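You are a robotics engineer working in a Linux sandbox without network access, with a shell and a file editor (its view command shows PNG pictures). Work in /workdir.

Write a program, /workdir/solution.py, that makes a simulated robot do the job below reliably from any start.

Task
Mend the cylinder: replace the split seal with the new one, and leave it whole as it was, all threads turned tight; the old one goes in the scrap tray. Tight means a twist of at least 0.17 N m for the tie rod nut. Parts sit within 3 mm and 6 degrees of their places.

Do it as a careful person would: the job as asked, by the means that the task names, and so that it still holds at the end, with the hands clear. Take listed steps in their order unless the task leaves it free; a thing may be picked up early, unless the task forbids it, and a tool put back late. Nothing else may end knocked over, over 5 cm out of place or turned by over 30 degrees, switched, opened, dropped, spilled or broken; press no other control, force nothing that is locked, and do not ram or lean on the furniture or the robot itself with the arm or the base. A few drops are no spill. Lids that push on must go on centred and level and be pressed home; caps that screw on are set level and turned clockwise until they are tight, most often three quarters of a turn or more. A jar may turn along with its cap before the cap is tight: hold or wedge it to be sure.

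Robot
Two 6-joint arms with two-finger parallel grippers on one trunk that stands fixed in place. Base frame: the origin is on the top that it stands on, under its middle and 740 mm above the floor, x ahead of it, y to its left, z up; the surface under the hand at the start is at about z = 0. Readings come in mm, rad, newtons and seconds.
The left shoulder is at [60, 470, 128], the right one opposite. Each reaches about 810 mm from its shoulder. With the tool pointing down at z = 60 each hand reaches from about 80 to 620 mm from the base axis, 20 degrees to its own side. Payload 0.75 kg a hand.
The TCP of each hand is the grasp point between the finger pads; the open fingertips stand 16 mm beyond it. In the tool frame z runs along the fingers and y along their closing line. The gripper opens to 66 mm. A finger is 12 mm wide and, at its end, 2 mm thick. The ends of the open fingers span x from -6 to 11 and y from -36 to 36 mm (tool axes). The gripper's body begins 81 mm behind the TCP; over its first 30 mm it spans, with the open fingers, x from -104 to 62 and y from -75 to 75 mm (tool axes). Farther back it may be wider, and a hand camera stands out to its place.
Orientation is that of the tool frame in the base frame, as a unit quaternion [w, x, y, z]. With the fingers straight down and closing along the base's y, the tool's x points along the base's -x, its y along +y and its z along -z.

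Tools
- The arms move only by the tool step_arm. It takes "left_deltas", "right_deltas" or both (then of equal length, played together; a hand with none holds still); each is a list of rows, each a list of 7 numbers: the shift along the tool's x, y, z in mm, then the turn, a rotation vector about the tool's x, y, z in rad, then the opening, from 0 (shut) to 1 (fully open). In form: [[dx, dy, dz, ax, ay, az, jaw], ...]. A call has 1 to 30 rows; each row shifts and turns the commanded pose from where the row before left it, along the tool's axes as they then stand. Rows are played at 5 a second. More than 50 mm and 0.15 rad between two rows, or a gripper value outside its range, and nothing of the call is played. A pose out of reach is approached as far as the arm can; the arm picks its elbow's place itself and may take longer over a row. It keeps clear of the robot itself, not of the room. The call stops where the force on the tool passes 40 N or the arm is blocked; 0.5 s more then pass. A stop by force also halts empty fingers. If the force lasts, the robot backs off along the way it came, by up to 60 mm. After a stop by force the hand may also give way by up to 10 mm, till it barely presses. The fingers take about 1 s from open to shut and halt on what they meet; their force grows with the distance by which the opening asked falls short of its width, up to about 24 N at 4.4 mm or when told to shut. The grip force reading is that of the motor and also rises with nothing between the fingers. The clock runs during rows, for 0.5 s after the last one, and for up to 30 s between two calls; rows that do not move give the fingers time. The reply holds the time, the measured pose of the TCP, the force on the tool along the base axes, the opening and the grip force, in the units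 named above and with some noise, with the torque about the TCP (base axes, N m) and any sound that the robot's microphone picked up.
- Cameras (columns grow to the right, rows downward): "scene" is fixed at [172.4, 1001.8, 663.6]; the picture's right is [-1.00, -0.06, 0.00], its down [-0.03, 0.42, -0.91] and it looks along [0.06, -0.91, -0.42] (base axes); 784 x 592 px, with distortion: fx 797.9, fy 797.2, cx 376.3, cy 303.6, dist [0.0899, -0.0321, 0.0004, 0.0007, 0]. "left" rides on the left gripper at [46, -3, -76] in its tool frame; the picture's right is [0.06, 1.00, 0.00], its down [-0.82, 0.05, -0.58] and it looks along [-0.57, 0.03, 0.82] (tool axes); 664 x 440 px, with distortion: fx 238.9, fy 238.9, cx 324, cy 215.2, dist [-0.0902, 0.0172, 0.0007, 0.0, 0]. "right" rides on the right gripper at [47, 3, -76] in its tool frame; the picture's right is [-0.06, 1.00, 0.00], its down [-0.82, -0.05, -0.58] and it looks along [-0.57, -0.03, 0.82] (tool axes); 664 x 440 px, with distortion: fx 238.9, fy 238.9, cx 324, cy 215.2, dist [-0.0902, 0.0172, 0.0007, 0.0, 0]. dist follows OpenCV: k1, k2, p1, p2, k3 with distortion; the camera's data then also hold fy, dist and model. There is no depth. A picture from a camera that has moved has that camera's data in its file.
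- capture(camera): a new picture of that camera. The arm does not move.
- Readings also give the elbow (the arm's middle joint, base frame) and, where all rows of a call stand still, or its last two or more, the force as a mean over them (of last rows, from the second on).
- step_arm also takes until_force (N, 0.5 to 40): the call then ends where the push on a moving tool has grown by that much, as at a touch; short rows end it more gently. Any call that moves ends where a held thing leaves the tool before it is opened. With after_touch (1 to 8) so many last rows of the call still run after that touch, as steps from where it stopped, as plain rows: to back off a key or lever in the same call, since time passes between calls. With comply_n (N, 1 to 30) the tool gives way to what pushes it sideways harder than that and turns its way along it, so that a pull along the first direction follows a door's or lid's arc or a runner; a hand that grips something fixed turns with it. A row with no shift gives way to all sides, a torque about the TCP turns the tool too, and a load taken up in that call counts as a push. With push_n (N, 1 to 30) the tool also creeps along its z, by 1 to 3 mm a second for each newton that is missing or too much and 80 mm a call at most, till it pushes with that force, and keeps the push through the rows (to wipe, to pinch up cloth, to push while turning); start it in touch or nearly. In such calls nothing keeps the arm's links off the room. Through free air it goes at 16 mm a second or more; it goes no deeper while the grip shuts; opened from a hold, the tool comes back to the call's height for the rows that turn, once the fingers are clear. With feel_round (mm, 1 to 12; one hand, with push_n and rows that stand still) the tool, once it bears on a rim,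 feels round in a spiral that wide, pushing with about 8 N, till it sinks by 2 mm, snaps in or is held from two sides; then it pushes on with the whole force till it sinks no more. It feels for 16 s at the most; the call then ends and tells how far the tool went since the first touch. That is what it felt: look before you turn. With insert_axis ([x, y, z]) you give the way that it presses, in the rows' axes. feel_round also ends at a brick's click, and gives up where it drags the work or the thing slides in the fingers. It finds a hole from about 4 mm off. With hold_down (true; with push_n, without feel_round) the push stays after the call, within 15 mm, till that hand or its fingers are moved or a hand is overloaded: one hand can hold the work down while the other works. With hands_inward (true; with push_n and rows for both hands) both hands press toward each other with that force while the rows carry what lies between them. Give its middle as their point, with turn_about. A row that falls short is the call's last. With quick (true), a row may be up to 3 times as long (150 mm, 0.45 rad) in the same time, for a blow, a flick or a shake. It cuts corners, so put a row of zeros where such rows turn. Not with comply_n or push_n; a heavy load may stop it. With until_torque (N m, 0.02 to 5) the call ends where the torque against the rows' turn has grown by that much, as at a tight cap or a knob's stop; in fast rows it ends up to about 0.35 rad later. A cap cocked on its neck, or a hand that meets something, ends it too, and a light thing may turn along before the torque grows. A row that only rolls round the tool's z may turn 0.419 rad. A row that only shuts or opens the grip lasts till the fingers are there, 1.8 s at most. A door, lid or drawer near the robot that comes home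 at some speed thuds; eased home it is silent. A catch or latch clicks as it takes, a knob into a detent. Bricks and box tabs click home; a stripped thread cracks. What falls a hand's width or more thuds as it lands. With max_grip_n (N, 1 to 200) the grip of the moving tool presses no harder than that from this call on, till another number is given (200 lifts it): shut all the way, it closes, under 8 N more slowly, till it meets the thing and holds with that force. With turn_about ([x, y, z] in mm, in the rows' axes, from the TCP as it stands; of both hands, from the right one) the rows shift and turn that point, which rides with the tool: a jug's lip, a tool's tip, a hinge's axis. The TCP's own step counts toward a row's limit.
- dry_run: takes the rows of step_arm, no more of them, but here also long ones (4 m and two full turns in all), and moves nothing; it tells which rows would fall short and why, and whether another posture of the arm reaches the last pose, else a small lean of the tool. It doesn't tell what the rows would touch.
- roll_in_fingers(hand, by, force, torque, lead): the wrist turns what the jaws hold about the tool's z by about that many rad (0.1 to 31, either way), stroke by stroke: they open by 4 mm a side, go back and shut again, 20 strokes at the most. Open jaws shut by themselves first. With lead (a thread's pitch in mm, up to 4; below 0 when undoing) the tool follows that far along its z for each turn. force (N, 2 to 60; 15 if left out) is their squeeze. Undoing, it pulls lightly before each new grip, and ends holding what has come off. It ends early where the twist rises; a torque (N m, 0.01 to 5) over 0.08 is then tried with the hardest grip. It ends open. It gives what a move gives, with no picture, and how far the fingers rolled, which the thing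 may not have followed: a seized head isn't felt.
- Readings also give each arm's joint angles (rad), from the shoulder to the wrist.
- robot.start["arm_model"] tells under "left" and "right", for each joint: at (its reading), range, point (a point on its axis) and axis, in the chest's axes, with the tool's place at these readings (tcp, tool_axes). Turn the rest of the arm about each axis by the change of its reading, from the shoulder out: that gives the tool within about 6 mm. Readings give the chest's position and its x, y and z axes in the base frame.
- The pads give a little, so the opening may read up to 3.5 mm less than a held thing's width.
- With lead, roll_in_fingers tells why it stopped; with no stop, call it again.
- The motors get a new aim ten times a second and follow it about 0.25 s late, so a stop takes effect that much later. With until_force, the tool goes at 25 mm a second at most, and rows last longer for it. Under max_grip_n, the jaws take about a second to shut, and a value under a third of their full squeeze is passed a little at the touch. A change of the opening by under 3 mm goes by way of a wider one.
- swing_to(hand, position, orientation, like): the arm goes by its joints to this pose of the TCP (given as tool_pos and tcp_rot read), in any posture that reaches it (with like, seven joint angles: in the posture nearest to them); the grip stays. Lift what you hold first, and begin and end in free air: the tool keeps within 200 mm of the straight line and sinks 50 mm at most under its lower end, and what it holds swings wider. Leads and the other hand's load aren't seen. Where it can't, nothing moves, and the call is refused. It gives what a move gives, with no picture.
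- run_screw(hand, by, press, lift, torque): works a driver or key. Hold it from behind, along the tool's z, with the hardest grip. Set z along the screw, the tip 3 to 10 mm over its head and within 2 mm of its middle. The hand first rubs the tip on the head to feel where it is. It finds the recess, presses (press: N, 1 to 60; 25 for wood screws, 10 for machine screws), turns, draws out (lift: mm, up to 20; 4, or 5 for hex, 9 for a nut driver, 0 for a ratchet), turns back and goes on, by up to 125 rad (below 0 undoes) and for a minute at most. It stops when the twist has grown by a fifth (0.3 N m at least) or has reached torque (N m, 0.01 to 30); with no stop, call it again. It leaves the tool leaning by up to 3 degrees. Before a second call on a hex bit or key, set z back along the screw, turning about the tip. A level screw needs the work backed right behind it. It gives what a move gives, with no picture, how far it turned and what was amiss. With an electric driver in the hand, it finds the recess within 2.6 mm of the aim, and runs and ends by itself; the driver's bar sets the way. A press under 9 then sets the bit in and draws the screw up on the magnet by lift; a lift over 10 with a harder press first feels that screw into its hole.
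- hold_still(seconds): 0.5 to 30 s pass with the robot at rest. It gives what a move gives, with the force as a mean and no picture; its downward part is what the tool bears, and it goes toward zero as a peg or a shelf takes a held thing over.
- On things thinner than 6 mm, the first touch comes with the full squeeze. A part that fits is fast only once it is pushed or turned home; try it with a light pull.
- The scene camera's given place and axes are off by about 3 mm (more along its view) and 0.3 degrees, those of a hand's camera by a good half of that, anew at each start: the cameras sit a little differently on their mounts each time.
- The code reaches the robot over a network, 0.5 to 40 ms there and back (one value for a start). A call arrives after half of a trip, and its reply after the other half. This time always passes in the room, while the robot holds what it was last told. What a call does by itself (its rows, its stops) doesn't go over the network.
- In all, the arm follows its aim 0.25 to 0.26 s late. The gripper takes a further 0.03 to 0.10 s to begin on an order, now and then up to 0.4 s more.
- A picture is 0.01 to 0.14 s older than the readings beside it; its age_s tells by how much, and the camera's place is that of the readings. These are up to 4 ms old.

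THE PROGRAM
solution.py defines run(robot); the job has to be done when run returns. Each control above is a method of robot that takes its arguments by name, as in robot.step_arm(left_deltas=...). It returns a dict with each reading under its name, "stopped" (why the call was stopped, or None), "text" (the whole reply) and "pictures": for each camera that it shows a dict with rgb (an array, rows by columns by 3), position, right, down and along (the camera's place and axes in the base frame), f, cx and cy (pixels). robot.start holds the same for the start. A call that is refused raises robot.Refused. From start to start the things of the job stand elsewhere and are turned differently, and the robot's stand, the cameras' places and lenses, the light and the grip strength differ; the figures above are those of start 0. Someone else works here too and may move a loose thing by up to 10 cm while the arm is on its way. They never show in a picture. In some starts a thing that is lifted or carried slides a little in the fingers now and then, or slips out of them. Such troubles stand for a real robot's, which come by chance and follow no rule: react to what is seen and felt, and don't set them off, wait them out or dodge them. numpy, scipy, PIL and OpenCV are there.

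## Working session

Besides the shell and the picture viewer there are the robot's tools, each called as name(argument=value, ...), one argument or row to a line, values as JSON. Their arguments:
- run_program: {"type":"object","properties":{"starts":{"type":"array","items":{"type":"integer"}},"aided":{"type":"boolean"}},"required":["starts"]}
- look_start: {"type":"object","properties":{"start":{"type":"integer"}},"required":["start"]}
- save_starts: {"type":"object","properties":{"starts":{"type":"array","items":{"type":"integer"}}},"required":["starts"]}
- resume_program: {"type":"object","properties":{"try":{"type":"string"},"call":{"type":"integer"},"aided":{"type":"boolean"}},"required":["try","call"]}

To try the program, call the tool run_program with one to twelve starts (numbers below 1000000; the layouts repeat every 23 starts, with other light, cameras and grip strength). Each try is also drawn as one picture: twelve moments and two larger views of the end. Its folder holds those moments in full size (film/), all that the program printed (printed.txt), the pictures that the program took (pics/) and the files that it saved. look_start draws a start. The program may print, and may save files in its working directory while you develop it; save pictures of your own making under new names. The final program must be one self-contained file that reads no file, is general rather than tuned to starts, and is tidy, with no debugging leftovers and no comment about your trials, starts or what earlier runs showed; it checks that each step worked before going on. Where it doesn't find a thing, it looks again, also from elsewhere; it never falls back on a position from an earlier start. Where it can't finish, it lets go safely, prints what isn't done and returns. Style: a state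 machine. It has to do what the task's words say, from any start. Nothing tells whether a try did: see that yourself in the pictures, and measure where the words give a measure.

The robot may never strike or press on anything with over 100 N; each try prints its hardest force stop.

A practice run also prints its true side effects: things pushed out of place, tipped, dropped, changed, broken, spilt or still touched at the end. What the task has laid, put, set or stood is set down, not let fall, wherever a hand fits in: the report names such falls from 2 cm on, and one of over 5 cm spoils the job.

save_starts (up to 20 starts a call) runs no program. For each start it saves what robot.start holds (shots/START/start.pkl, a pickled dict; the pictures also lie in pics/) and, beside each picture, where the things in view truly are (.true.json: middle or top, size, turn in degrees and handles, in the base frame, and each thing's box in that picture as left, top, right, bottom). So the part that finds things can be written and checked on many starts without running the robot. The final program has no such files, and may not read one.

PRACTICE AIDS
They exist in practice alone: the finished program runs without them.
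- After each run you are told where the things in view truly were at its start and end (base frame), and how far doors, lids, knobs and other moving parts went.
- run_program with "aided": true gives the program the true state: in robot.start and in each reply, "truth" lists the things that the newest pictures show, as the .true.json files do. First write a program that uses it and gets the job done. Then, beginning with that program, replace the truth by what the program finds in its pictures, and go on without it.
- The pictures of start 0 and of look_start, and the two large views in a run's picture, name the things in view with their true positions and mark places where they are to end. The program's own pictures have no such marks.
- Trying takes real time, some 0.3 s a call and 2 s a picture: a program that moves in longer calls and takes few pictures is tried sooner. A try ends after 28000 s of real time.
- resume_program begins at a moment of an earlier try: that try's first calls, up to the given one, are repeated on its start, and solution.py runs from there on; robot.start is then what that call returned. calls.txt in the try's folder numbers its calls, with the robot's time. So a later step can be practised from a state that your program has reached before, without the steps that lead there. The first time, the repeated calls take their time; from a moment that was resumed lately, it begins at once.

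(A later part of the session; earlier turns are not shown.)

```bash
cd /workdir && ls . src dev tools runs && cat src/a_geometry.py src/b_vision.py
```

```text
.:
dev
pics
runs
shots
solution.py
src
start0
tools
v

dev:
common.py
e1.py
e2.py

runs:
002_start0
003_start3
003_start8
004_start3
005_start3
006_start3

src:
a_geometry.py
b_vision.py
c_models.py
d_arm.py

tools:
__pycache__
an1.py
an2.py
base.py
build.py
bundle.py
cal1.py
cal2.py
cal3.py
cal_finger.py
kin.py
ls_truth.py
mont.py
vis.py
zoom.py
import numpy as np
import cv2

# --------------------------------------------------------------------------------------
# Rigid motions: 4 x 4 matrices, millimetres and radians
# --------------------------------------------------------------------------------------

X, Y, Z = np.eye(3)


def rot(vector):
    return cv2.Rodrigues(np.asarray(vector, float))[0]


def rot_log(R):
    axis = np.array([R[2, 1] - R[1, 2], R[0, 2] - R[2, 0], R[1, 0] - R[0, 1]]) / 2
    sine, cosine = np.linalg.norm(axis), (np.trace(R) - 1) / 2
    if cosine < -0.99:
        return cv2.Rodrigues(np.ascontiguousarray(R))[0].ravel()
    return axis * (np.arctan2(sine, cosine) / sine if sine > 1e-12 else 1.0)


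def pose(position=(0, 0, 0), R=None):
    T = np.eye(4)
    T[:3, 3] = position
    if R is not None:
        T[:3, :3] = R
    return T


def inv(T):
    return pose(-T[:3, :3].T @ T[:3, 3], T[:3, :3].T)


def apply(T, points):
    return np.asarray(points, float) @ T[:3, :3].T + T[:3, 3]


def nudged(T, step):
    """T shifted by step[:3] and turned about its own origin by step[3:], in the parent's axes."""
    return pose(T[:3, 3] + step[:3], rot(step[3:]) @ T[:3, :3])


def difference(goal, T):
    """The step for which nudged(T, step) is goal."""
    return np.r_[goal[:3, 3] - T[:3, 3], rot_log(goal[:3, :3] @ T[:3, :3].T)]


def nearest_rotation(M):
    U, _, V = np.linalg.svd(M)
    return U @ np.diag([1, 1, np.linalg.det(U @ V)]) @ V


def unit(v):
    return v / np.maximum(np.linalg.norm(v, axis=-1, keepdims=True), 1e-12)
# --------------------------------------------------------------------------------------
# Pictures, and solids whose outlines are fitted to them
# --------------------------------------------------------------------------------------

DARK, BLUE, YELLOW, ANY = range(4)      # how a solid differs from what lies beyond its edge


class View:
    """A picture with its lens, the camera's reported pose and its colour gradients."""

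    def __init__(self, picture):
        self.rgb = np.asarray(picture["rgb"])
        self.height, self.width = self.rgb.shape[:2]
        self.focal = np.array([picture["f"], picture.get("fy", picture["f"])], float)
        self.centre = np.array([picture["cx"], picture["cy"]], float)
        self.dist = np.asarray(picture.get("dist", np.zeros(5)), float)
        axes = np.column_stack([picture["right"], picture["down"], picture["along"]])
        self.reported = pose(picture["position"], nearest_rotation(axes))
        self.camera = self.reported
        self.hidden = np.zeros((self.height, self.width), np.uint8)
        smooth = cv2.GaussianBlur(self.rgb.astype(np.float32), (0, 0), 0.7)
        red, green, blue = cv2.split(smooth)
        self.grey = (red + green + blue) / 3
        level = cv2.GaussianBlur(self.grey, (0, 0), 4) + 25
        layers = cv2.merge([self.grey, blue - red, green - (red + blue) / 2])
        self.slopes = [cv2.Sobel(layers, cv2.CV_32F, *d, scale=1 / 8) / level[..., None]
                       for d in ((1, 0), (0, 1))]

    def pixels(self, points):
        """Pixels of points given in the camera's frame."""
        flat = points[..., :2] / np.maximum(points[..., 2:], 1e-3)
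        x, y = flat[..., 0], flat[..., 1]
        k1, k2, p1, p2, k3 = self.dist
        rr = np.minimum(x * x + y * y, 9)
        radial = 1 + rr * (k1 + rr * (k2 + rr * k3))
        bent = np.stack([x * radial + 2 * p1 * x * y + p2 * (rr + 2 * x * x),
                         y * radial + p1 * (rr + 2 * y * y) + 2 * p2 * x * y], -1)
        return bent * self.focal + self.centre

    def project(self, points):
        return self.pixels(apply(inv(self.camera), points))

    def rays(self, pixels):
        matrix = np.array([[self.focal[0], 0, self.centre[0]], [0, self.focal[1], self.centre[1]], [0, 0, 1]])
        flat = cv2.undistortPointsIter(np.asarray(pixels, float).reshape(-1, 1, 2), matrix, self.dist,
                                       None, None, (cv2.TERM_CRITERIA_COUNT, 20, 0)).reshape(-1, 2)
        return unit(np.c_[flat, np.ones(len(flat))]) @ self.camera[:3, :3].T

    def on_level(self, pixels, z):
        """Where the rays through these pixels meet the level plane at height z."""
        rays, eye = self.rays(pixels), self.camera[:3, 3]
        return eye + rays * ((z - eye[2]) / np.minimum(rays[:, 2], -1e-3))[:, None]

    def shows(self, pixels, border=3):
        u, v = np.round(pixels).astype(int).T
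        inside = (u >= border) & (v >= border) & (u < self.width - border) & (v < self.height - border)
        return inside & (self.hidden[v.clip(0, self.height - 1), u.clip(0, self.width - 1)] == 0)

    def edge_strength(self, pixels, normals, kinds):
        """How well the picture at pixels[i, j] shows an edge of kinds[i] that faces along normals[i]."""
        grid = np.ascontiguousarray(pixels, np.float32)
        du, dv = (cv2.remap(s, grid, None, cv2.INTER_LINEAR) for s in self.slopes)
        across = du * normals[:, 0, None, None] + dv * normals[:, 1, None, None]
        along = dv * normals[:, 0, None, None] - du * normals[:, 1, None, None]
        kinds = kinds[:, None]

        def by_kind(slope):
            return np.select([kinds == DARK, kinds == BLUE, kinds == YELLOW],
                             [slope[..., 0], -slope[..., 1], slope[..., 1]], np.linalg.norm(slope, axis=-1))
        return np.maximum(by_kind(across) - 0.7 * abs(by_kind(along)), 0)


def edge_points(points, tangents, outward, kind):
    """Rows of: point, tangent, a direction that leads off the solid, kind."""
    points = np.asarray(points, float).reshape(-1, 3)
    rows = np.empty((len(points), 10))
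    rows[:, :3], rows[:, 3:6], rows[:, 6:9], rows[:, 9] = points, tangents, outward, kind
    return rows


def line_points(a, b, spacing, outward, kind):
    a, b = np.asarray(a, float), np.asarray(b, float)
    count = max(1, int(np.linalg.norm(b - a) / spacing))
    return edge_points(a + np.outer((np.arange(count) + 0.5) / count, b - a), unit(b - a), outward, kind)


def slab(eye, ways, normal, offset, enter, leave):
    """Narrows the stretches (enter, leave) of the rays eye + t ways to the side normal . x <= offset."""
    rate = ways @ normal
    t = (offset - eye @ normal) / np.where(abs(rate) < 1e-9, 1e-9, rate)
    return np.where(rate < 0, np.maximum(enter, t), enter), np.where(rate >= 0, np.minimum(leave, t), leave)


class Round:
    """An upright cylinder, perhaps bored. edges: t(op rim), b(ottom rim), s(ides), c(reases), h(ole)."""

    def __init__(self, radius, low, high, kind=ANY, edges="tbs", at=(0, 0), bore=0):
        self.radius, self.low, self.high, self.kind, self.edges = radius, low, high, kind, edges
        self.at, self.bore = np.array([*at, 0.0]), bore

    def outline(self, eye, spacing):
        eye = eye - self.at
        rows = [np.empty((0, 10))]
        count = int(np.clip(2 * np.pi * self.radius / spacing, 12, 90))
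        angles = np.arange(count) * 2 * np.pi / count
        radial = np.c_[np.cos(angles), np.sin(angles), np.zeros(count)]
        around = np.cross(Z, radial)
        facing = radial @ eye > self.radius
        for letter, z, up in (("t", self.high, 1), ("b", self.low, -1)):
            if letter in self.edges:
                cap_seen = up * (eye[2] - z) > 0
                ring = edge_points(radial * self.radius + z * Z, around, radial + up * Z, self.kind)
                rows.append(ring[facing != cap_seen])
                if "c" in self.edges and cap_seen:
                    ring[:, 9] = ANY
                    rows.append(ring[facing])
        if "h" in self.edges and eye[2] > self.high:
            rows.append(edge_points(radial * self.bore + self.high * Z, around, -radial, ANY))
        reach = np.hypot(*eye[:2])
        if "s" in self.edges and reach > self.radius:
            for sign in (-1, 1):
                side = rot(Z * sign * np.arccos(self.radius / reach)) @ np.array([*eye[:2] / reach, 0])
                foot = side * self.radius
                rows.append(line_points(foot + self.low * Z, foot + self.high * Z, spacing, side, self.kind))
        rows = np.vstack(rows)
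        rows[:, :3] += self.at
        return rows

    def crossing(self, eye, ways):
        eye = eye - self.at
        a, b = np.maximum((ways[:, :2] ** 2).sum(1), 1e-12), ways[:, :2] @ eye[:2]

        def within(radius):
            root = np.sqrt(np.maximum(b * b - a * (eye[:2] @ eye[:2] - radius ** 2), 0))
            return (-b - root) / a, (-b + root) / a
        enter, leave = within(self.radius)
        enter, leave = slab(eye, ways, Z, self.high, enter, leave)
        enter, leave = slab(eye, ways, -Z, -self.low, enter, leave)
        if self.bore:
            first, last = within(self.bore)
            enter = np.where((first <= enter) & (enter < last), last, enter)
        return enter, leave


class Prism:
    """An upright prism over a convex polygon (anticlockwise). edges as for Round."""

    def __init__(self, corners, low, high, kind=ANY, edges="tbs"):
        self.corners = np.c_[np.asarray(corners, float), np.zeros(len(corners))]
        self.low, self.high, self.kind, self.edges = low, high, kind, edges
        self.normals = unit(np.cross(np.roll(self.corners, -1, 0) - self.corners, Z))

    def outline(self, eye, spacing):
        rows = [np.empty((0, 10))]
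        facing = ((eye - self.corners) * self.normals).sum(1) > 0
        for i, (a, b) in enumerate(zip(self.corners, np.roll(self.corners, -1, 0))):
            for letter, z, up in (("t", self.high, 1), ("b", self.low, -1)):
                cap_seen = up * (eye[2] - z) > 0
                crease = facing[i] and cap_seen
                if letter in self.edges and (facing[i] != cap_seen or crease and "c" in self.edges):
                    rows.append(line_points(a + z * Z, b + z * Z, spacing, self.normals[i] + up * Z,
                                            ANY if crease else self.kind))
            if "s" in self.edges and facing[i] != facing[i - 1]:
                rows.append(line_points(a + self.low * Z, a + self.high * Z, spacing,
                                        self.normals[i] + self.normals[i - 1], self.kind))
        return np.vstack(rows)

    def crossing(self, eye, ways):
        span = slab(eye, ways, Z, self.high, np.full(len(ways), -1e9), np.full(len(ways), 1e9))
        span = slab(eye, ways, -Z, -self.low, *span)
        for corner, normal in zip(self.corners, self.normals):
            span = slab(eye, ways, normal, corner @ normal, *span)
        return span


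class Placed:
    """A solid that stands at a pose within a larger body."""

    def __init__(self, solid, T):
        self.solid, self.T, self.back = solid, T, inv(T)

    def outline(self, eye, spacing):
        rows, R = self.solid.outline(apply(self.back, eye), spacing), self.T[:3, :3]
        return np.c_[apply(self.T, rows[:, :3]), rows[:, 3:6] @ R.T, rows[:, 6:9] @ R.T, rows[:, 9]]

    def crossing(self, eye, ways):
        return self.solid.crossing(apply(self.back, eye), ways @ self.T[:3, :3])


def placed(solids, T):
    return [Placed(solid, T) for solid in solids]


def covered(eye, points, bodies):
    """Which points lie behind one of the bodies, each a pair of solids and pose."""
    hidden = np.zeros(len(points), bool)
    lengths = np.linalg.norm(points - eye, axis=1)
    for solids, T in bodies:
        local_eye, ways = apply(inv(T), eye), unit(points - eye) @ T[:3, :3]
        for solid in solids:
            enter, leave = solid.crossing(local_eye, ways)
            hidden |= np.minimum(leave, lengths) - np.maximum(enter, 0) > 0.6
    return hidden


def visible_edges(view, solids, T, others):
    """The edge points of a body that the view shows, as rows in the frame of its pose T."""
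    eye = view.camera[:3, 3]
    local_eye = apply(inv(T), eye)
    spacing = np.linalg.norm(local_eye) * 3.0 / view.focal[0]
    rows = np.vstack([solid.outline(local_eye, spacing) for solid in solids])
    points = apply(T, rows[:, :3])
    in_camera = apply(inv(view.camera), points)
    keep = (in_camera[:, 2] > 15) & view.shows(view.pixels(in_camera))
    rows, points = rows[keep], points[keep]
    return rows[~covered(eye, points, [(solids, T), *others])]


def edge_pixels(view, rows, T):
    """Pixels of edge points, and the edges' outward normals in the picture."""
    to_camera = inv(view.camera) @ T
    here, ahead, outside = (view.pixels(apply(to_camera, rows[:, :3] + offset))
                            for offset in (0, 0.2 * rows[:, 3:6], 0.2 * rows[:, 6:9]))
    normals = unit(ahead - here)[:, ::-1] * [1, -1]
    return here, normals * np.where(((outside - here) * normals).sum(1) < 0, -1, 1)[:, None]


def saturate(strength):
    return strength / (strength + 0.05)


def best_shift(view, rows, T, reach):
    """The shift in the picture that lays the edges best on the picture's, and its score."""
    rows = rows[::max(1, len(rows) // 250)]
    here, normals = edge_pixels(view, rows, T)
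    steps = np.arange(-reach, reach + 0.1, 1.5)
    shifts = np.stack(np.meshgrid(steps, steps), -1).reshape(-1, 2)
    scores = saturate(view.edge_strength(here[:, None] + shifts, normals, rows[:, 9])).mean(0)
    scores *= 1 - 0.15 * (shifts ** 2).sum(1) / reach ** 2
    return shifts[scores.argmax()], scores.max()


def match_edges(view, rows, T, reach):
    """For each edge point: its pixel, its normal, the distance to the picture's edge and a weight."""
    here, normals = edge_pixels(view, rows, T)
    offsets = np.arange(-reach - 0.5, reach + 0.6, 0.5)
    line = here[:, None] + normals[:, None] * offsets[:, None]
    sideways = normals[:, None, ::-1] * [1, -1]
    profile = sum(view.edge_strength(line + k * sideways, normals, rows[:, 9]) for k in (-1, 0, 1)) / 3
    middle = profile[:, 1:-1]
    peaks = (middle >= profile[:, :-2]) & (middle > profile[:, 2:])
    merit = peaks * np.sqrt(middle) * np.exp(-0.8 * (offsets[1:-1] / reach) ** 2)
    index, best = np.arange(len(rows)), merit.argmax(1) + 1
    before, peak, after = (profile[index, best + k] for k in (-1, 0, 1))
    distance = offsets[best] + 0.25 * ((before - after) / np.minimum(before - 2 * peak + after, -1e-9)).clip(-1, 1)
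    return here, normals, distance, (merit.max(1) > 0) * saturate(peak) ** 2


def pixel_jacobian(view, rows, T, here):
    """How the points' pixels move with a nudge of T."""
    to_camera = inv(view.camera)
    sizes = np.array([0.1] * 3 + [0.001] * 3)
    return np.stack([(view.pixels(apply(to_camera @ nudged(T, step), rows[:, :3])) - here) / size
                     for step, size in zip(np.diag(sizes), sizes)], -1)


class Fit:
    """The pose of a body as its outline in one or more views tells it.

    guess and spread (three lengths and three angles, or their covariance) say what is known before;
    the search reaches as many pixels from the guess. support is the share of the outline that the pictures confirm."""

    def __init__(self, views, solids, guess, spread, others=(), search=0, start=None):
        self.views, self.solids, self.others = views, solids, others
        spread = np.asarray(spread, float)
        self.guess, self.prior = guess, np.linalg.inv(spread if spread.ndim == 2 else np.diag(spread ** 2))
        self.pose = guess if start is None else start
        self.support, self.count, self.information = 0.0, 0, self.prior
        if search:
            self.shift(search)
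        for reach in (5, 4, 3, 2, 2):
            self.refine(reach)

    def advance(self, J, residuals, weights):
        information = (J.T * weights) @ J + self.prior
        pull = J.T @ (weights * residuals) + self.prior @ difference(self.guess, self.pose)
        return np.linalg.solve(information, pull), information

    def shift(self, reach):
        view = self.views[-1]
        rows = visible_edges(view, self.solids, self.pose, self.others)
        if len(rows) >= 8:
            shift, _ = best_shift(view, rows, self.pose, reach)
            J = pixel_jacobian(view, rows, self.pose, edge_pixels(view, rows, self.pose)[0]).reshape(-1, 6)
            step, _ = self.advance(J, np.tile(shift, len(rows)), np.full(len(J), 4 / len(rows)))
            self.pose = nudged(self.pose, step)

    def refine(self, reach):
        parts = []
        for view in self.views:
            rows = visible_edges(view, self.solids, self.pose, self.others)
            if len(rows):
                here, normals, distance, weight = match_edges(view, rows, self.pose, reach)
                J = (pixel_jacobian(view, rows, self.pose, here) * normals[..., None]).sum(1)
                parts.append(np.c_[J, distance, weight])
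        if not parts:
            self.support, self.count = 0.0, 0
            return
        parts = np.vstack(parts)
        J, distance, weight = parts[:, :6], parts[:, 6], parts[:, 7]
        step = np.zeros(6)
        for scale in np.linspace(0.5, 0.25, 5) * reach:
            trust = weight / (1 + ((distance - J @ step) / scale) ** 2) ** 1.5
            step, self.information = self.advance(J, distance, trust)
        self.pose = nudged(self.pose, step)
        self.count = len(parts)
        self.support = float(np.mean((abs(distance - J @ step) < 1.0) & (weight > 0.06)))

    @property
    def doubt(self):
        return np.sqrt(np.diag(np.linalg.inv(self.information)))
```

```bash
cd /workdir && cat src/c_models.py src/d_arm.py
```

```text
# --------------------------------------------------------------------------------------
# The shapes of the fingers and of the parts
# --------------------------------------------------------------------------------------

# One finger in the tool's frame, y counted outward from the opening: ridge, tip and back edge.
RIDGE, TIP_OUTER, TIP_NEAR, TIP_FAR, BACK = np.array(
    [[18.8, 22.5, -35], [8.4, 1.25, 15.9], [8.1, 0.1, 15.9], [-1.35, -0.05, 15.4], [-22.85, 5.8, -45]])


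class Fingers:
    """Both fingers at a given opening, as a solid that Fit can use."""

    def __init__(self, opening):
        self.sides = [(np.array([1, sign, 1]), sign * opening / 2 * Y) for sign in (-1, 1)]

    def outline(self, eye, spacing):
        lines = ((RIDGE, TIP_OUTER, X + Y + Z), (TIP_NEAR, TIP_FAR, Z - Y), (TIP_FAR, BACK, -X - Y))
        return np.vstack([line_points(a * flip + offset, b * flip + offset, spacing, out * flip, DARK)[1:-1]
                          for flip, offset in self.sides for a, b, out in lines])

    def crossing(self, eye, ways):
        return np.zeros(len(ways)), np.zeros(len(ways))

    def hide(self, view, tool):
        """Marks the part of the view that the fingers cover."""
        shoulder = 0.75 * RIDGE + 0.25 * TIP_OUTER
        corners = np.array([shoulder + 90 * Y, shoulder, TIP_OUTER, TIP_NEAR, TIP_FAR, BACK,
                            BACK + [-7, 2, -20], BACK + [-7, 130, -20]])
        border = np.linspace(corners, np.roll(corners, -1, 0), 8, endpoint=False, axis=1).reshape(-1, 3)
        view.hidden[:] = 0
        for flip, offset in self.sides:
            polygon = view.project(apply(tool, border * flip + offset))
            cv2.fillPoly(view.hidden, [np.round(polygon).astype(np.int32)], 1)
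        view.hidden = cv2.dilate(view.hidden, np.ones((5, 5), np.uint8))


def box(half_x, half_y, chamfer=0.0, at=(0, 0)):
    """Corners of a rectangle, anticlockwise, perhaps with its corners cut off."""
    a, b, c = half_x, half_y, chamfer
    half = [(a, c - b), (a, b - c), (a - c, b), (c - a, b)] if chamfer else [(a, -b), (a, b)]
    return np.array(half + [(-x, -y) for x, y in half]) + at


TIE_RODS = np.array([(28, 28), (-28, 28), (-28, -28), (28, -28)], float)

# The fixed base, in its own frame: z = 0 is the bench, the axis of the cylinder is x = y = 0.
BASE = ([Prism(box(59.5, 79.4), 0, 10.2, BLUE), Prism(box(38.2, 38.2, 5.4), 10, 34, ANY, "tsc")]
        + [Round(5, 10, 12.5, YELLOW, at=(48 * i, 68 * j)) for i in (-1, 1) for j in (-1, 1)]
        + [Prism(box(24.1, 7.7, at=(0, 45.7 * j)), 10, 27.5, DARK) for j in (-1, 1)]
        + [Round(3.5, 34, 146, ANY, "s", at=corner) for corner in TIE_RODS])

# The loose parts, each with z = 0 at its foot.
ROD = [Round(24.5, 12, 24), Round(8, 24, 136, ANY, "st"), Round(5, 136, 152, ANY, "st")]
SEAL = [Round(24.3, 0, 14, BLUE, bore=12)]
BARREL = [Round(28, 0, 80, ANY, "tbsch", bore=25)]
HEAD = [Prism(box(37.9, 37.9, 5), 4.5, 22.5, ANY, "tbsc"), Round(14.6, 22.5, 39.7, YELLOW),
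        Prism(box(6, 8, at=(-44, 0)), 5.5, 21.5, ANY, "")]
NUT = [Round(11, 5, 22, DARK), Round(8, 0, 5, DARK, "bs")]
# --------------------------------------------------------------------------------------
# One arm: its kinematics, the error of its readings, and motion that allows for friction
# --------------------------------------------------------------------------------------

DOWN = np.diag([-1.0, 1.0, -1.0])
FULL_OPENING = 66.0


def hand_axes(heading, tilt=0.0):
    """The tool pointing down, then leant by tilt so that it points toward the heading."""
    return rot(Z * heading) @ rot(-Y * tilt) @ DOWN


def cross_matrix(v):
    return np.cross(np.eye(3), v)


def between(a, b, share):
    return nudged(a, share * difference(b, a))


class Chain:
    """The arm's joints, from the model that the robot gives."""

    def __init__(self, start, side):
        model = start["arm_model"][side]
        self.used = [i for i, axis in enumerate(model["axis"]) if np.linalg.norm(axis) > 0.5]
        chest = pose(start["chest position"], nearest_rotation(np.array(start["chest axes"]).T))
        self.rest = np.array(model["at"])[self.used]
        self.limits = np.array(model["range"])[self.used]
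        self.points = apply(chest, np.array(model["point"])[self.used])
        self.axes = unit(np.array(model["axis"])[self.used]) @ chest[:3, :3].T
        self.tool = chest @ pose(model["tcp"], nearest_rotation(np.array(model["tool_axes"]).T))

    def forward(self, angles):
        """The tool's pose and the Jacobian."""
        T, axes, points = np.eye(4), [], []
        for axis, point, turn in zip(self.axes, self.points, angles - self.rest):
            axes.append(T[:3, :3] @ axis)
            points.append(apply(T, point))
            R = rot(axis * turn)
            T = T @ pose(point - R @ point, R)
        T, axes = T @ self.tool, np.array(axes)
        return T, np.hstack([np.cross(axes, T[:3, 3] - np.array(points)), axes]).T

    def inverse(self, goal, angles):
        """The joint angles for a pose, near the given ones; None if it is out of reach."""
        scale = np.array([1, 1, 1, 200, 200, 200])
        for _ in range(40):
            T, J = self.forward(angles)
            miss, J = difference(goal, T) * scale, J * scale[:, None]
            if abs(miss).max() < 0.01:
                within = (angles > self.limits[:, 0] + 0.03) & (angles < self.limits[:, 1] - 0.03)
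                return angles if within.all() else None
            step = np.linalg.solve(J.T @ J + 4 * np.eye(6), J.T @ miss)
            angles = angles + step * min(1, 0.4 / abs(step).max())
        return None


class PoseError:
    """A Kalman filter for the step from the tool's pose as read to its true pose.

    Its state: joint offsets, joint sag under gravity, a shift of the world, a shift of the tool, and
    a remainder that wanders as the arm moves."""

    SPREAD = np.r_[0.012, 0.012, 0.015, 0.03, 0.03, 0.04, [0.01] * 6, 3, 3, 2, 0.003, 0.003, 0.01,
                   0.7, 0.7, 0.7, 0.003, 0.003, 0.003]
    REMAINDER = np.array([0.8, 0.8, 0.8, 0.006, 0.006, 0.006])

    def __init__(self, chain):
        self.chain = chain
        self.state = np.zeros(30)
        self.covariance = np.diag(np.r_[self.SPREAD, self.REMAINDER] ** 2)

    def design(self, angles):
        T, J = self.chain.forward(angles)
        weight_at = T[:3, :3] @ [-15, 0, -110]
        levers = J.T @ np.r_[-Z, np.cross(weight_at, -Z)]
        world, tool = np.eye(6), np.kron(np.eye(2), T[:3, :3])
        world[:3, 3:] = -cross_matrix(T[:3, 3] - [250, 0, 0])
        return np.hstack([J, J * levers / [400, 400, 300, 60, 60, 15], world, tool, np.eye(6)])

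    def at(self, angles):
        return self.design(angles) @ self.state

    def doubt(self, angles):
        H = self.design(angles)
        return H @ self.covariance @ H.T

    def wander(self, distance):
        kept = np.exp(-distance / 500 - 0.01)
        self.state[24:] *= kept
        self.covariance[24:] *= kept
        self.covariance[:, 24:] *= kept
        self.covariance[24:, 24:] += np.diag((1 - kept ** 2) * self.REMAINDER ** 2)

    def learn(self, angles, change, covariance):
        """Takes in that the error at these angles is now known to differ by change, with this covariance."""
        H, before = self.design(angles), self.doubt(angles)
        gain = self.covariance @ H.T @ np.linalg.inv(before)
        self.state += gain @ change
        self.covariance += gain @ (covariance - before) @ gain.T


class OutOfReach(Exception):
    pass


class Arm:
    PLAY = np.array([3.2, 15.0, 8.5, 3.0, 5.0, 3.0]) / 1000     # how far a command leads a moving joint
    STICK = np.array([4.5, 19.0, 11.0, 5.0, 8.0, 4.5]) / 1000   # the lead at which a joint breaks loose
    JERK = np.array([1.0, 3.5, 1.6, 2.0, 2.5, 2.0]) / 1000      # how far off it then comes to rest

    def __init__(self, robot, side):
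        self.robot, self.side = robot, side
        self.chain = Chain(robot.start, side)
        self.error = PoseError(self.chain)
        self.angles = self.chain.rest
        self.lead = np.zeros(6)
        self.read(robot.start)
        self.jaw = self.opening
        self.mount = inv(self.reading) @ View(robot.start["pictures"][side]).reported

    def read(self, reply):
        side, before = self.side, self.angles
        w, *vector = unit(np.array(reply[side + "_tcp_rot"], float))
        vector = np.array(vector)
        told = pose(reply[side + "_tool_pos"], np.eye(3) + 2 * cross_matrix(vector) @ (w * np.eye(3) + cross_matrix(vector)))
        angles = np.array(reply[side + "_joint angles"])[self.chain.used]
        T, J = self.chain.forward(angles)
        weights = np.array([0.05] * 3 + [0.0008] * 3) ** -2.0
        self.angles = angles + np.linalg.solve((J.T * weights) @ J + np.eye(6) / 0.0006 ** 2,
                                               J.T @ (weights * difference(told, T)))
        self.reading = self.chain.forward(self.angles)[0]
        self.opening = float(reply[side + "_width"])
        self.force, self.moment = np.array(reply[side + "_ft_force"]), np.array(reply[side + "_moment"])
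        self.grip_force = float(reply[side + "_grasp_force"])
        self.stopped, self.reply = reply.get("stopped"), reply
        self.error.wander(abs(self.angles - before) @ [400, 400, 300, 200, 200, 60])
        return self.angles - before

    @property
    def tool(self):
        """The best estimate of the tool's true pose."""
        return nudged(self.reading, self.error.at(self.angles))

    def angles_for(self, goal, near):
        for _ in range(2):
            near = self.chain.inverse(nudged(goal, -self.error.at(near)), near)
            if near is None:
                raise OutOfReach(f"the {self.side} hand cannot reach {goal[:3, 3].round()}")
        return near

    def play(self, path, **options):
        """Moves through a list of joint angles, each command leading its joint by the play."""
        previous, lead = self.angles, self.lead
        first = self.angles + lead
        command, rows = self.chain.forward(first)[0], []
        for angles in path:
            moving = abs(angles - previous) > 0.0002
            way = np.sign(angles - previous)
            lead = np.where(moving, way * np.maximum(way * lead, self.PLAY), lead)
            previous = np.where(moving, angles, previous)
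            T = self.chain.forward(previous + lead)[0]
            step = inv(command) @ T
            rows.append([*step[:3, 3], *rot_log(step[:3, :3]), self.jaw / FULL_OPENING])
            command = T
        moved = self.send(rows, **options)
        if self.stopped:
            self.lead = np.zeros(6)
        else:
            limit = np.where(abs(moved) > 2 * self.JERK, self.PLAY, self.STICK)
            self.lead = (previous + lead - self.angles).clip(-limit, limit)

    def send(self, rows, **options):
        rows = [[float(value) for value in row] for row in rows]
        return self.read(self.robot.step_arm(**{self.side + "_deltas": rows}, **options))

    def plan(self, goals, pace, start=None):
        """Joint angles along straight lines through the goals, pace millimetres apart."""
        here, angles = start or (self.tool, self.angles)
        path = []
        for goal in goals:
            step = difference(goal, here)
            count = int(max(np.linalg.norm(step[:3]) / pace, np.linalg.norm(step[3:]) / 0.1)) + 1
            for k in range(1, count + 1):
                angles = self.angles_for(between(here, goal, k / count), angles)
                path.append(angles)
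            here = goal
        return path

    def move(self, *goals, pace=25.0, **options):
        path = self.plan(goals, pace)
        for k in range(0, len(path), 30):
            self.play((path + path[-1:])[k:k + 30], **options)
            if self.stopped:
                return False
        return True

    def settle(self, goal, point=(0, 0, 0), within=(0.4, 0.4, 2.0), angle=0.015, tries=10):
        """Creeps to the goal, until the given point of the tool is within the given misses."""
        allowed = np.r_[within, angle, angle, angle]
        for _ in range(tries):
            tool = self.tool
            miss = difference(goal @ pose(point), tool @ pose(point))
            if (abs(miss) < allowed).all():
                return True
            J = self.chain.forward(self.angles)[1]
            J[:3] -= cross_matrix(tool[:3, :3] @ np.asarray(point, float)) @ J[3:]
            step = self.gentlest_step(J / allowed[:, None], miss / allowed)
            self.play([self.angles + step] * 3)
        return False

    def gentlest_step(self, J, miss):
        """Of all sets of joints to move, the one that should leave the least miss; reversals are rough."""
        best, best_cost = None, np.inf
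        for choice in range(1, 64):
            joints = [j for j in range(6) if choice >> j & 1]
            step = np.zeros(6)
            step[joints] = np.linalg.lstsq(J[:, joints], miss, rcond=None)[0]
            roughness = (step != 0) * (0.6 * self.JERK + 0.05 * abs(np.sign(step) * self.PLAY - self.lead))
            cost = np.sum((miss - J @ step) ** 2) + np.sum((J * roughness) ** 2)
            if cost < best_cost:
                best, best_cost = step, cost
        return best

    def set_jaw(self, opening, rows=1, **options):
        self.jaw = min(opening, FULL_OPENING)
        moved = self.send([[0, 0, 0, 0, 0, 0, self.jaw / FULL_OPENING]] * rows, **options)
        self.lead = (self.lead - moved).clip(-self.STICK, self.STICK)

    def roll(self, angle, **options):
        """Turns the last joint alone; a positive angle is clockwise as the hand sees it."""
        count = int(abs(angle) / 0.4) + 1
        moved = self.send([[0, 0, 0, 0, 0, angle / count, self.jaw / FULL_OPENING]] * count, **options)
        self.lead = (self.lead - moved).clip(-self.STICK, self.STICK) * (not self.stopped)
        self.lead[5] = np.sign(moved[5]) * self.PLAY[5] * (not self.stopped)
        return abs(moved[5])

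    def look(self):
        view = View(self.robot.capture(camera=self.side)["pictures"][self.side])
        self.place_view(view)
        return view

    def place_view(self, view):
        tool = self.tool
        view.camera = tool @ self.mount
        Fingers(self.opening).hide(view, tool)

    def calibrate(self, view):
        """Finds where the camera sits on the hand from the outline of the open fingers."""
        view.camera, view.hidden[:] = self.mount, 0
        fit = Fit([view], [Fingers(self.opening)], np.eye(4), [2.5] * 3 + [0.003] * 3, search=12)
        if fit.support > 0.6:
            self.mount = inv(fit.pose) @ self.mount
        self.place_view(view)
        return fit.support > 0.6

    def locate(self, view, solids, T, others=(), search=8):
        """Corrects the tool's pose by a fixed body in the view. Gives the fit, or None if it is not seen."""
        to_body = -np.eye(6)
        to_body[:3, 3:] = cross_matrix(T[:3, 3] - self.tool[:3, 3])
        fit = Fit([view], solids, T, to_body @ self.error.doubt(self.angles) @ to_body.T, others, search)
        if fit.support < 0.5 or fit.count < 40:
            return None
        to_tool = np.linalg.inv(to_body)
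        change = difference(T @ inv(fit.pose) @ self.tool, self.tool)
        self.error.learn(self.angles, change, to_tool @ np.linalg.inv(fit.information) @ to_tool.T)
        self.place_view(view)
        return fit
```

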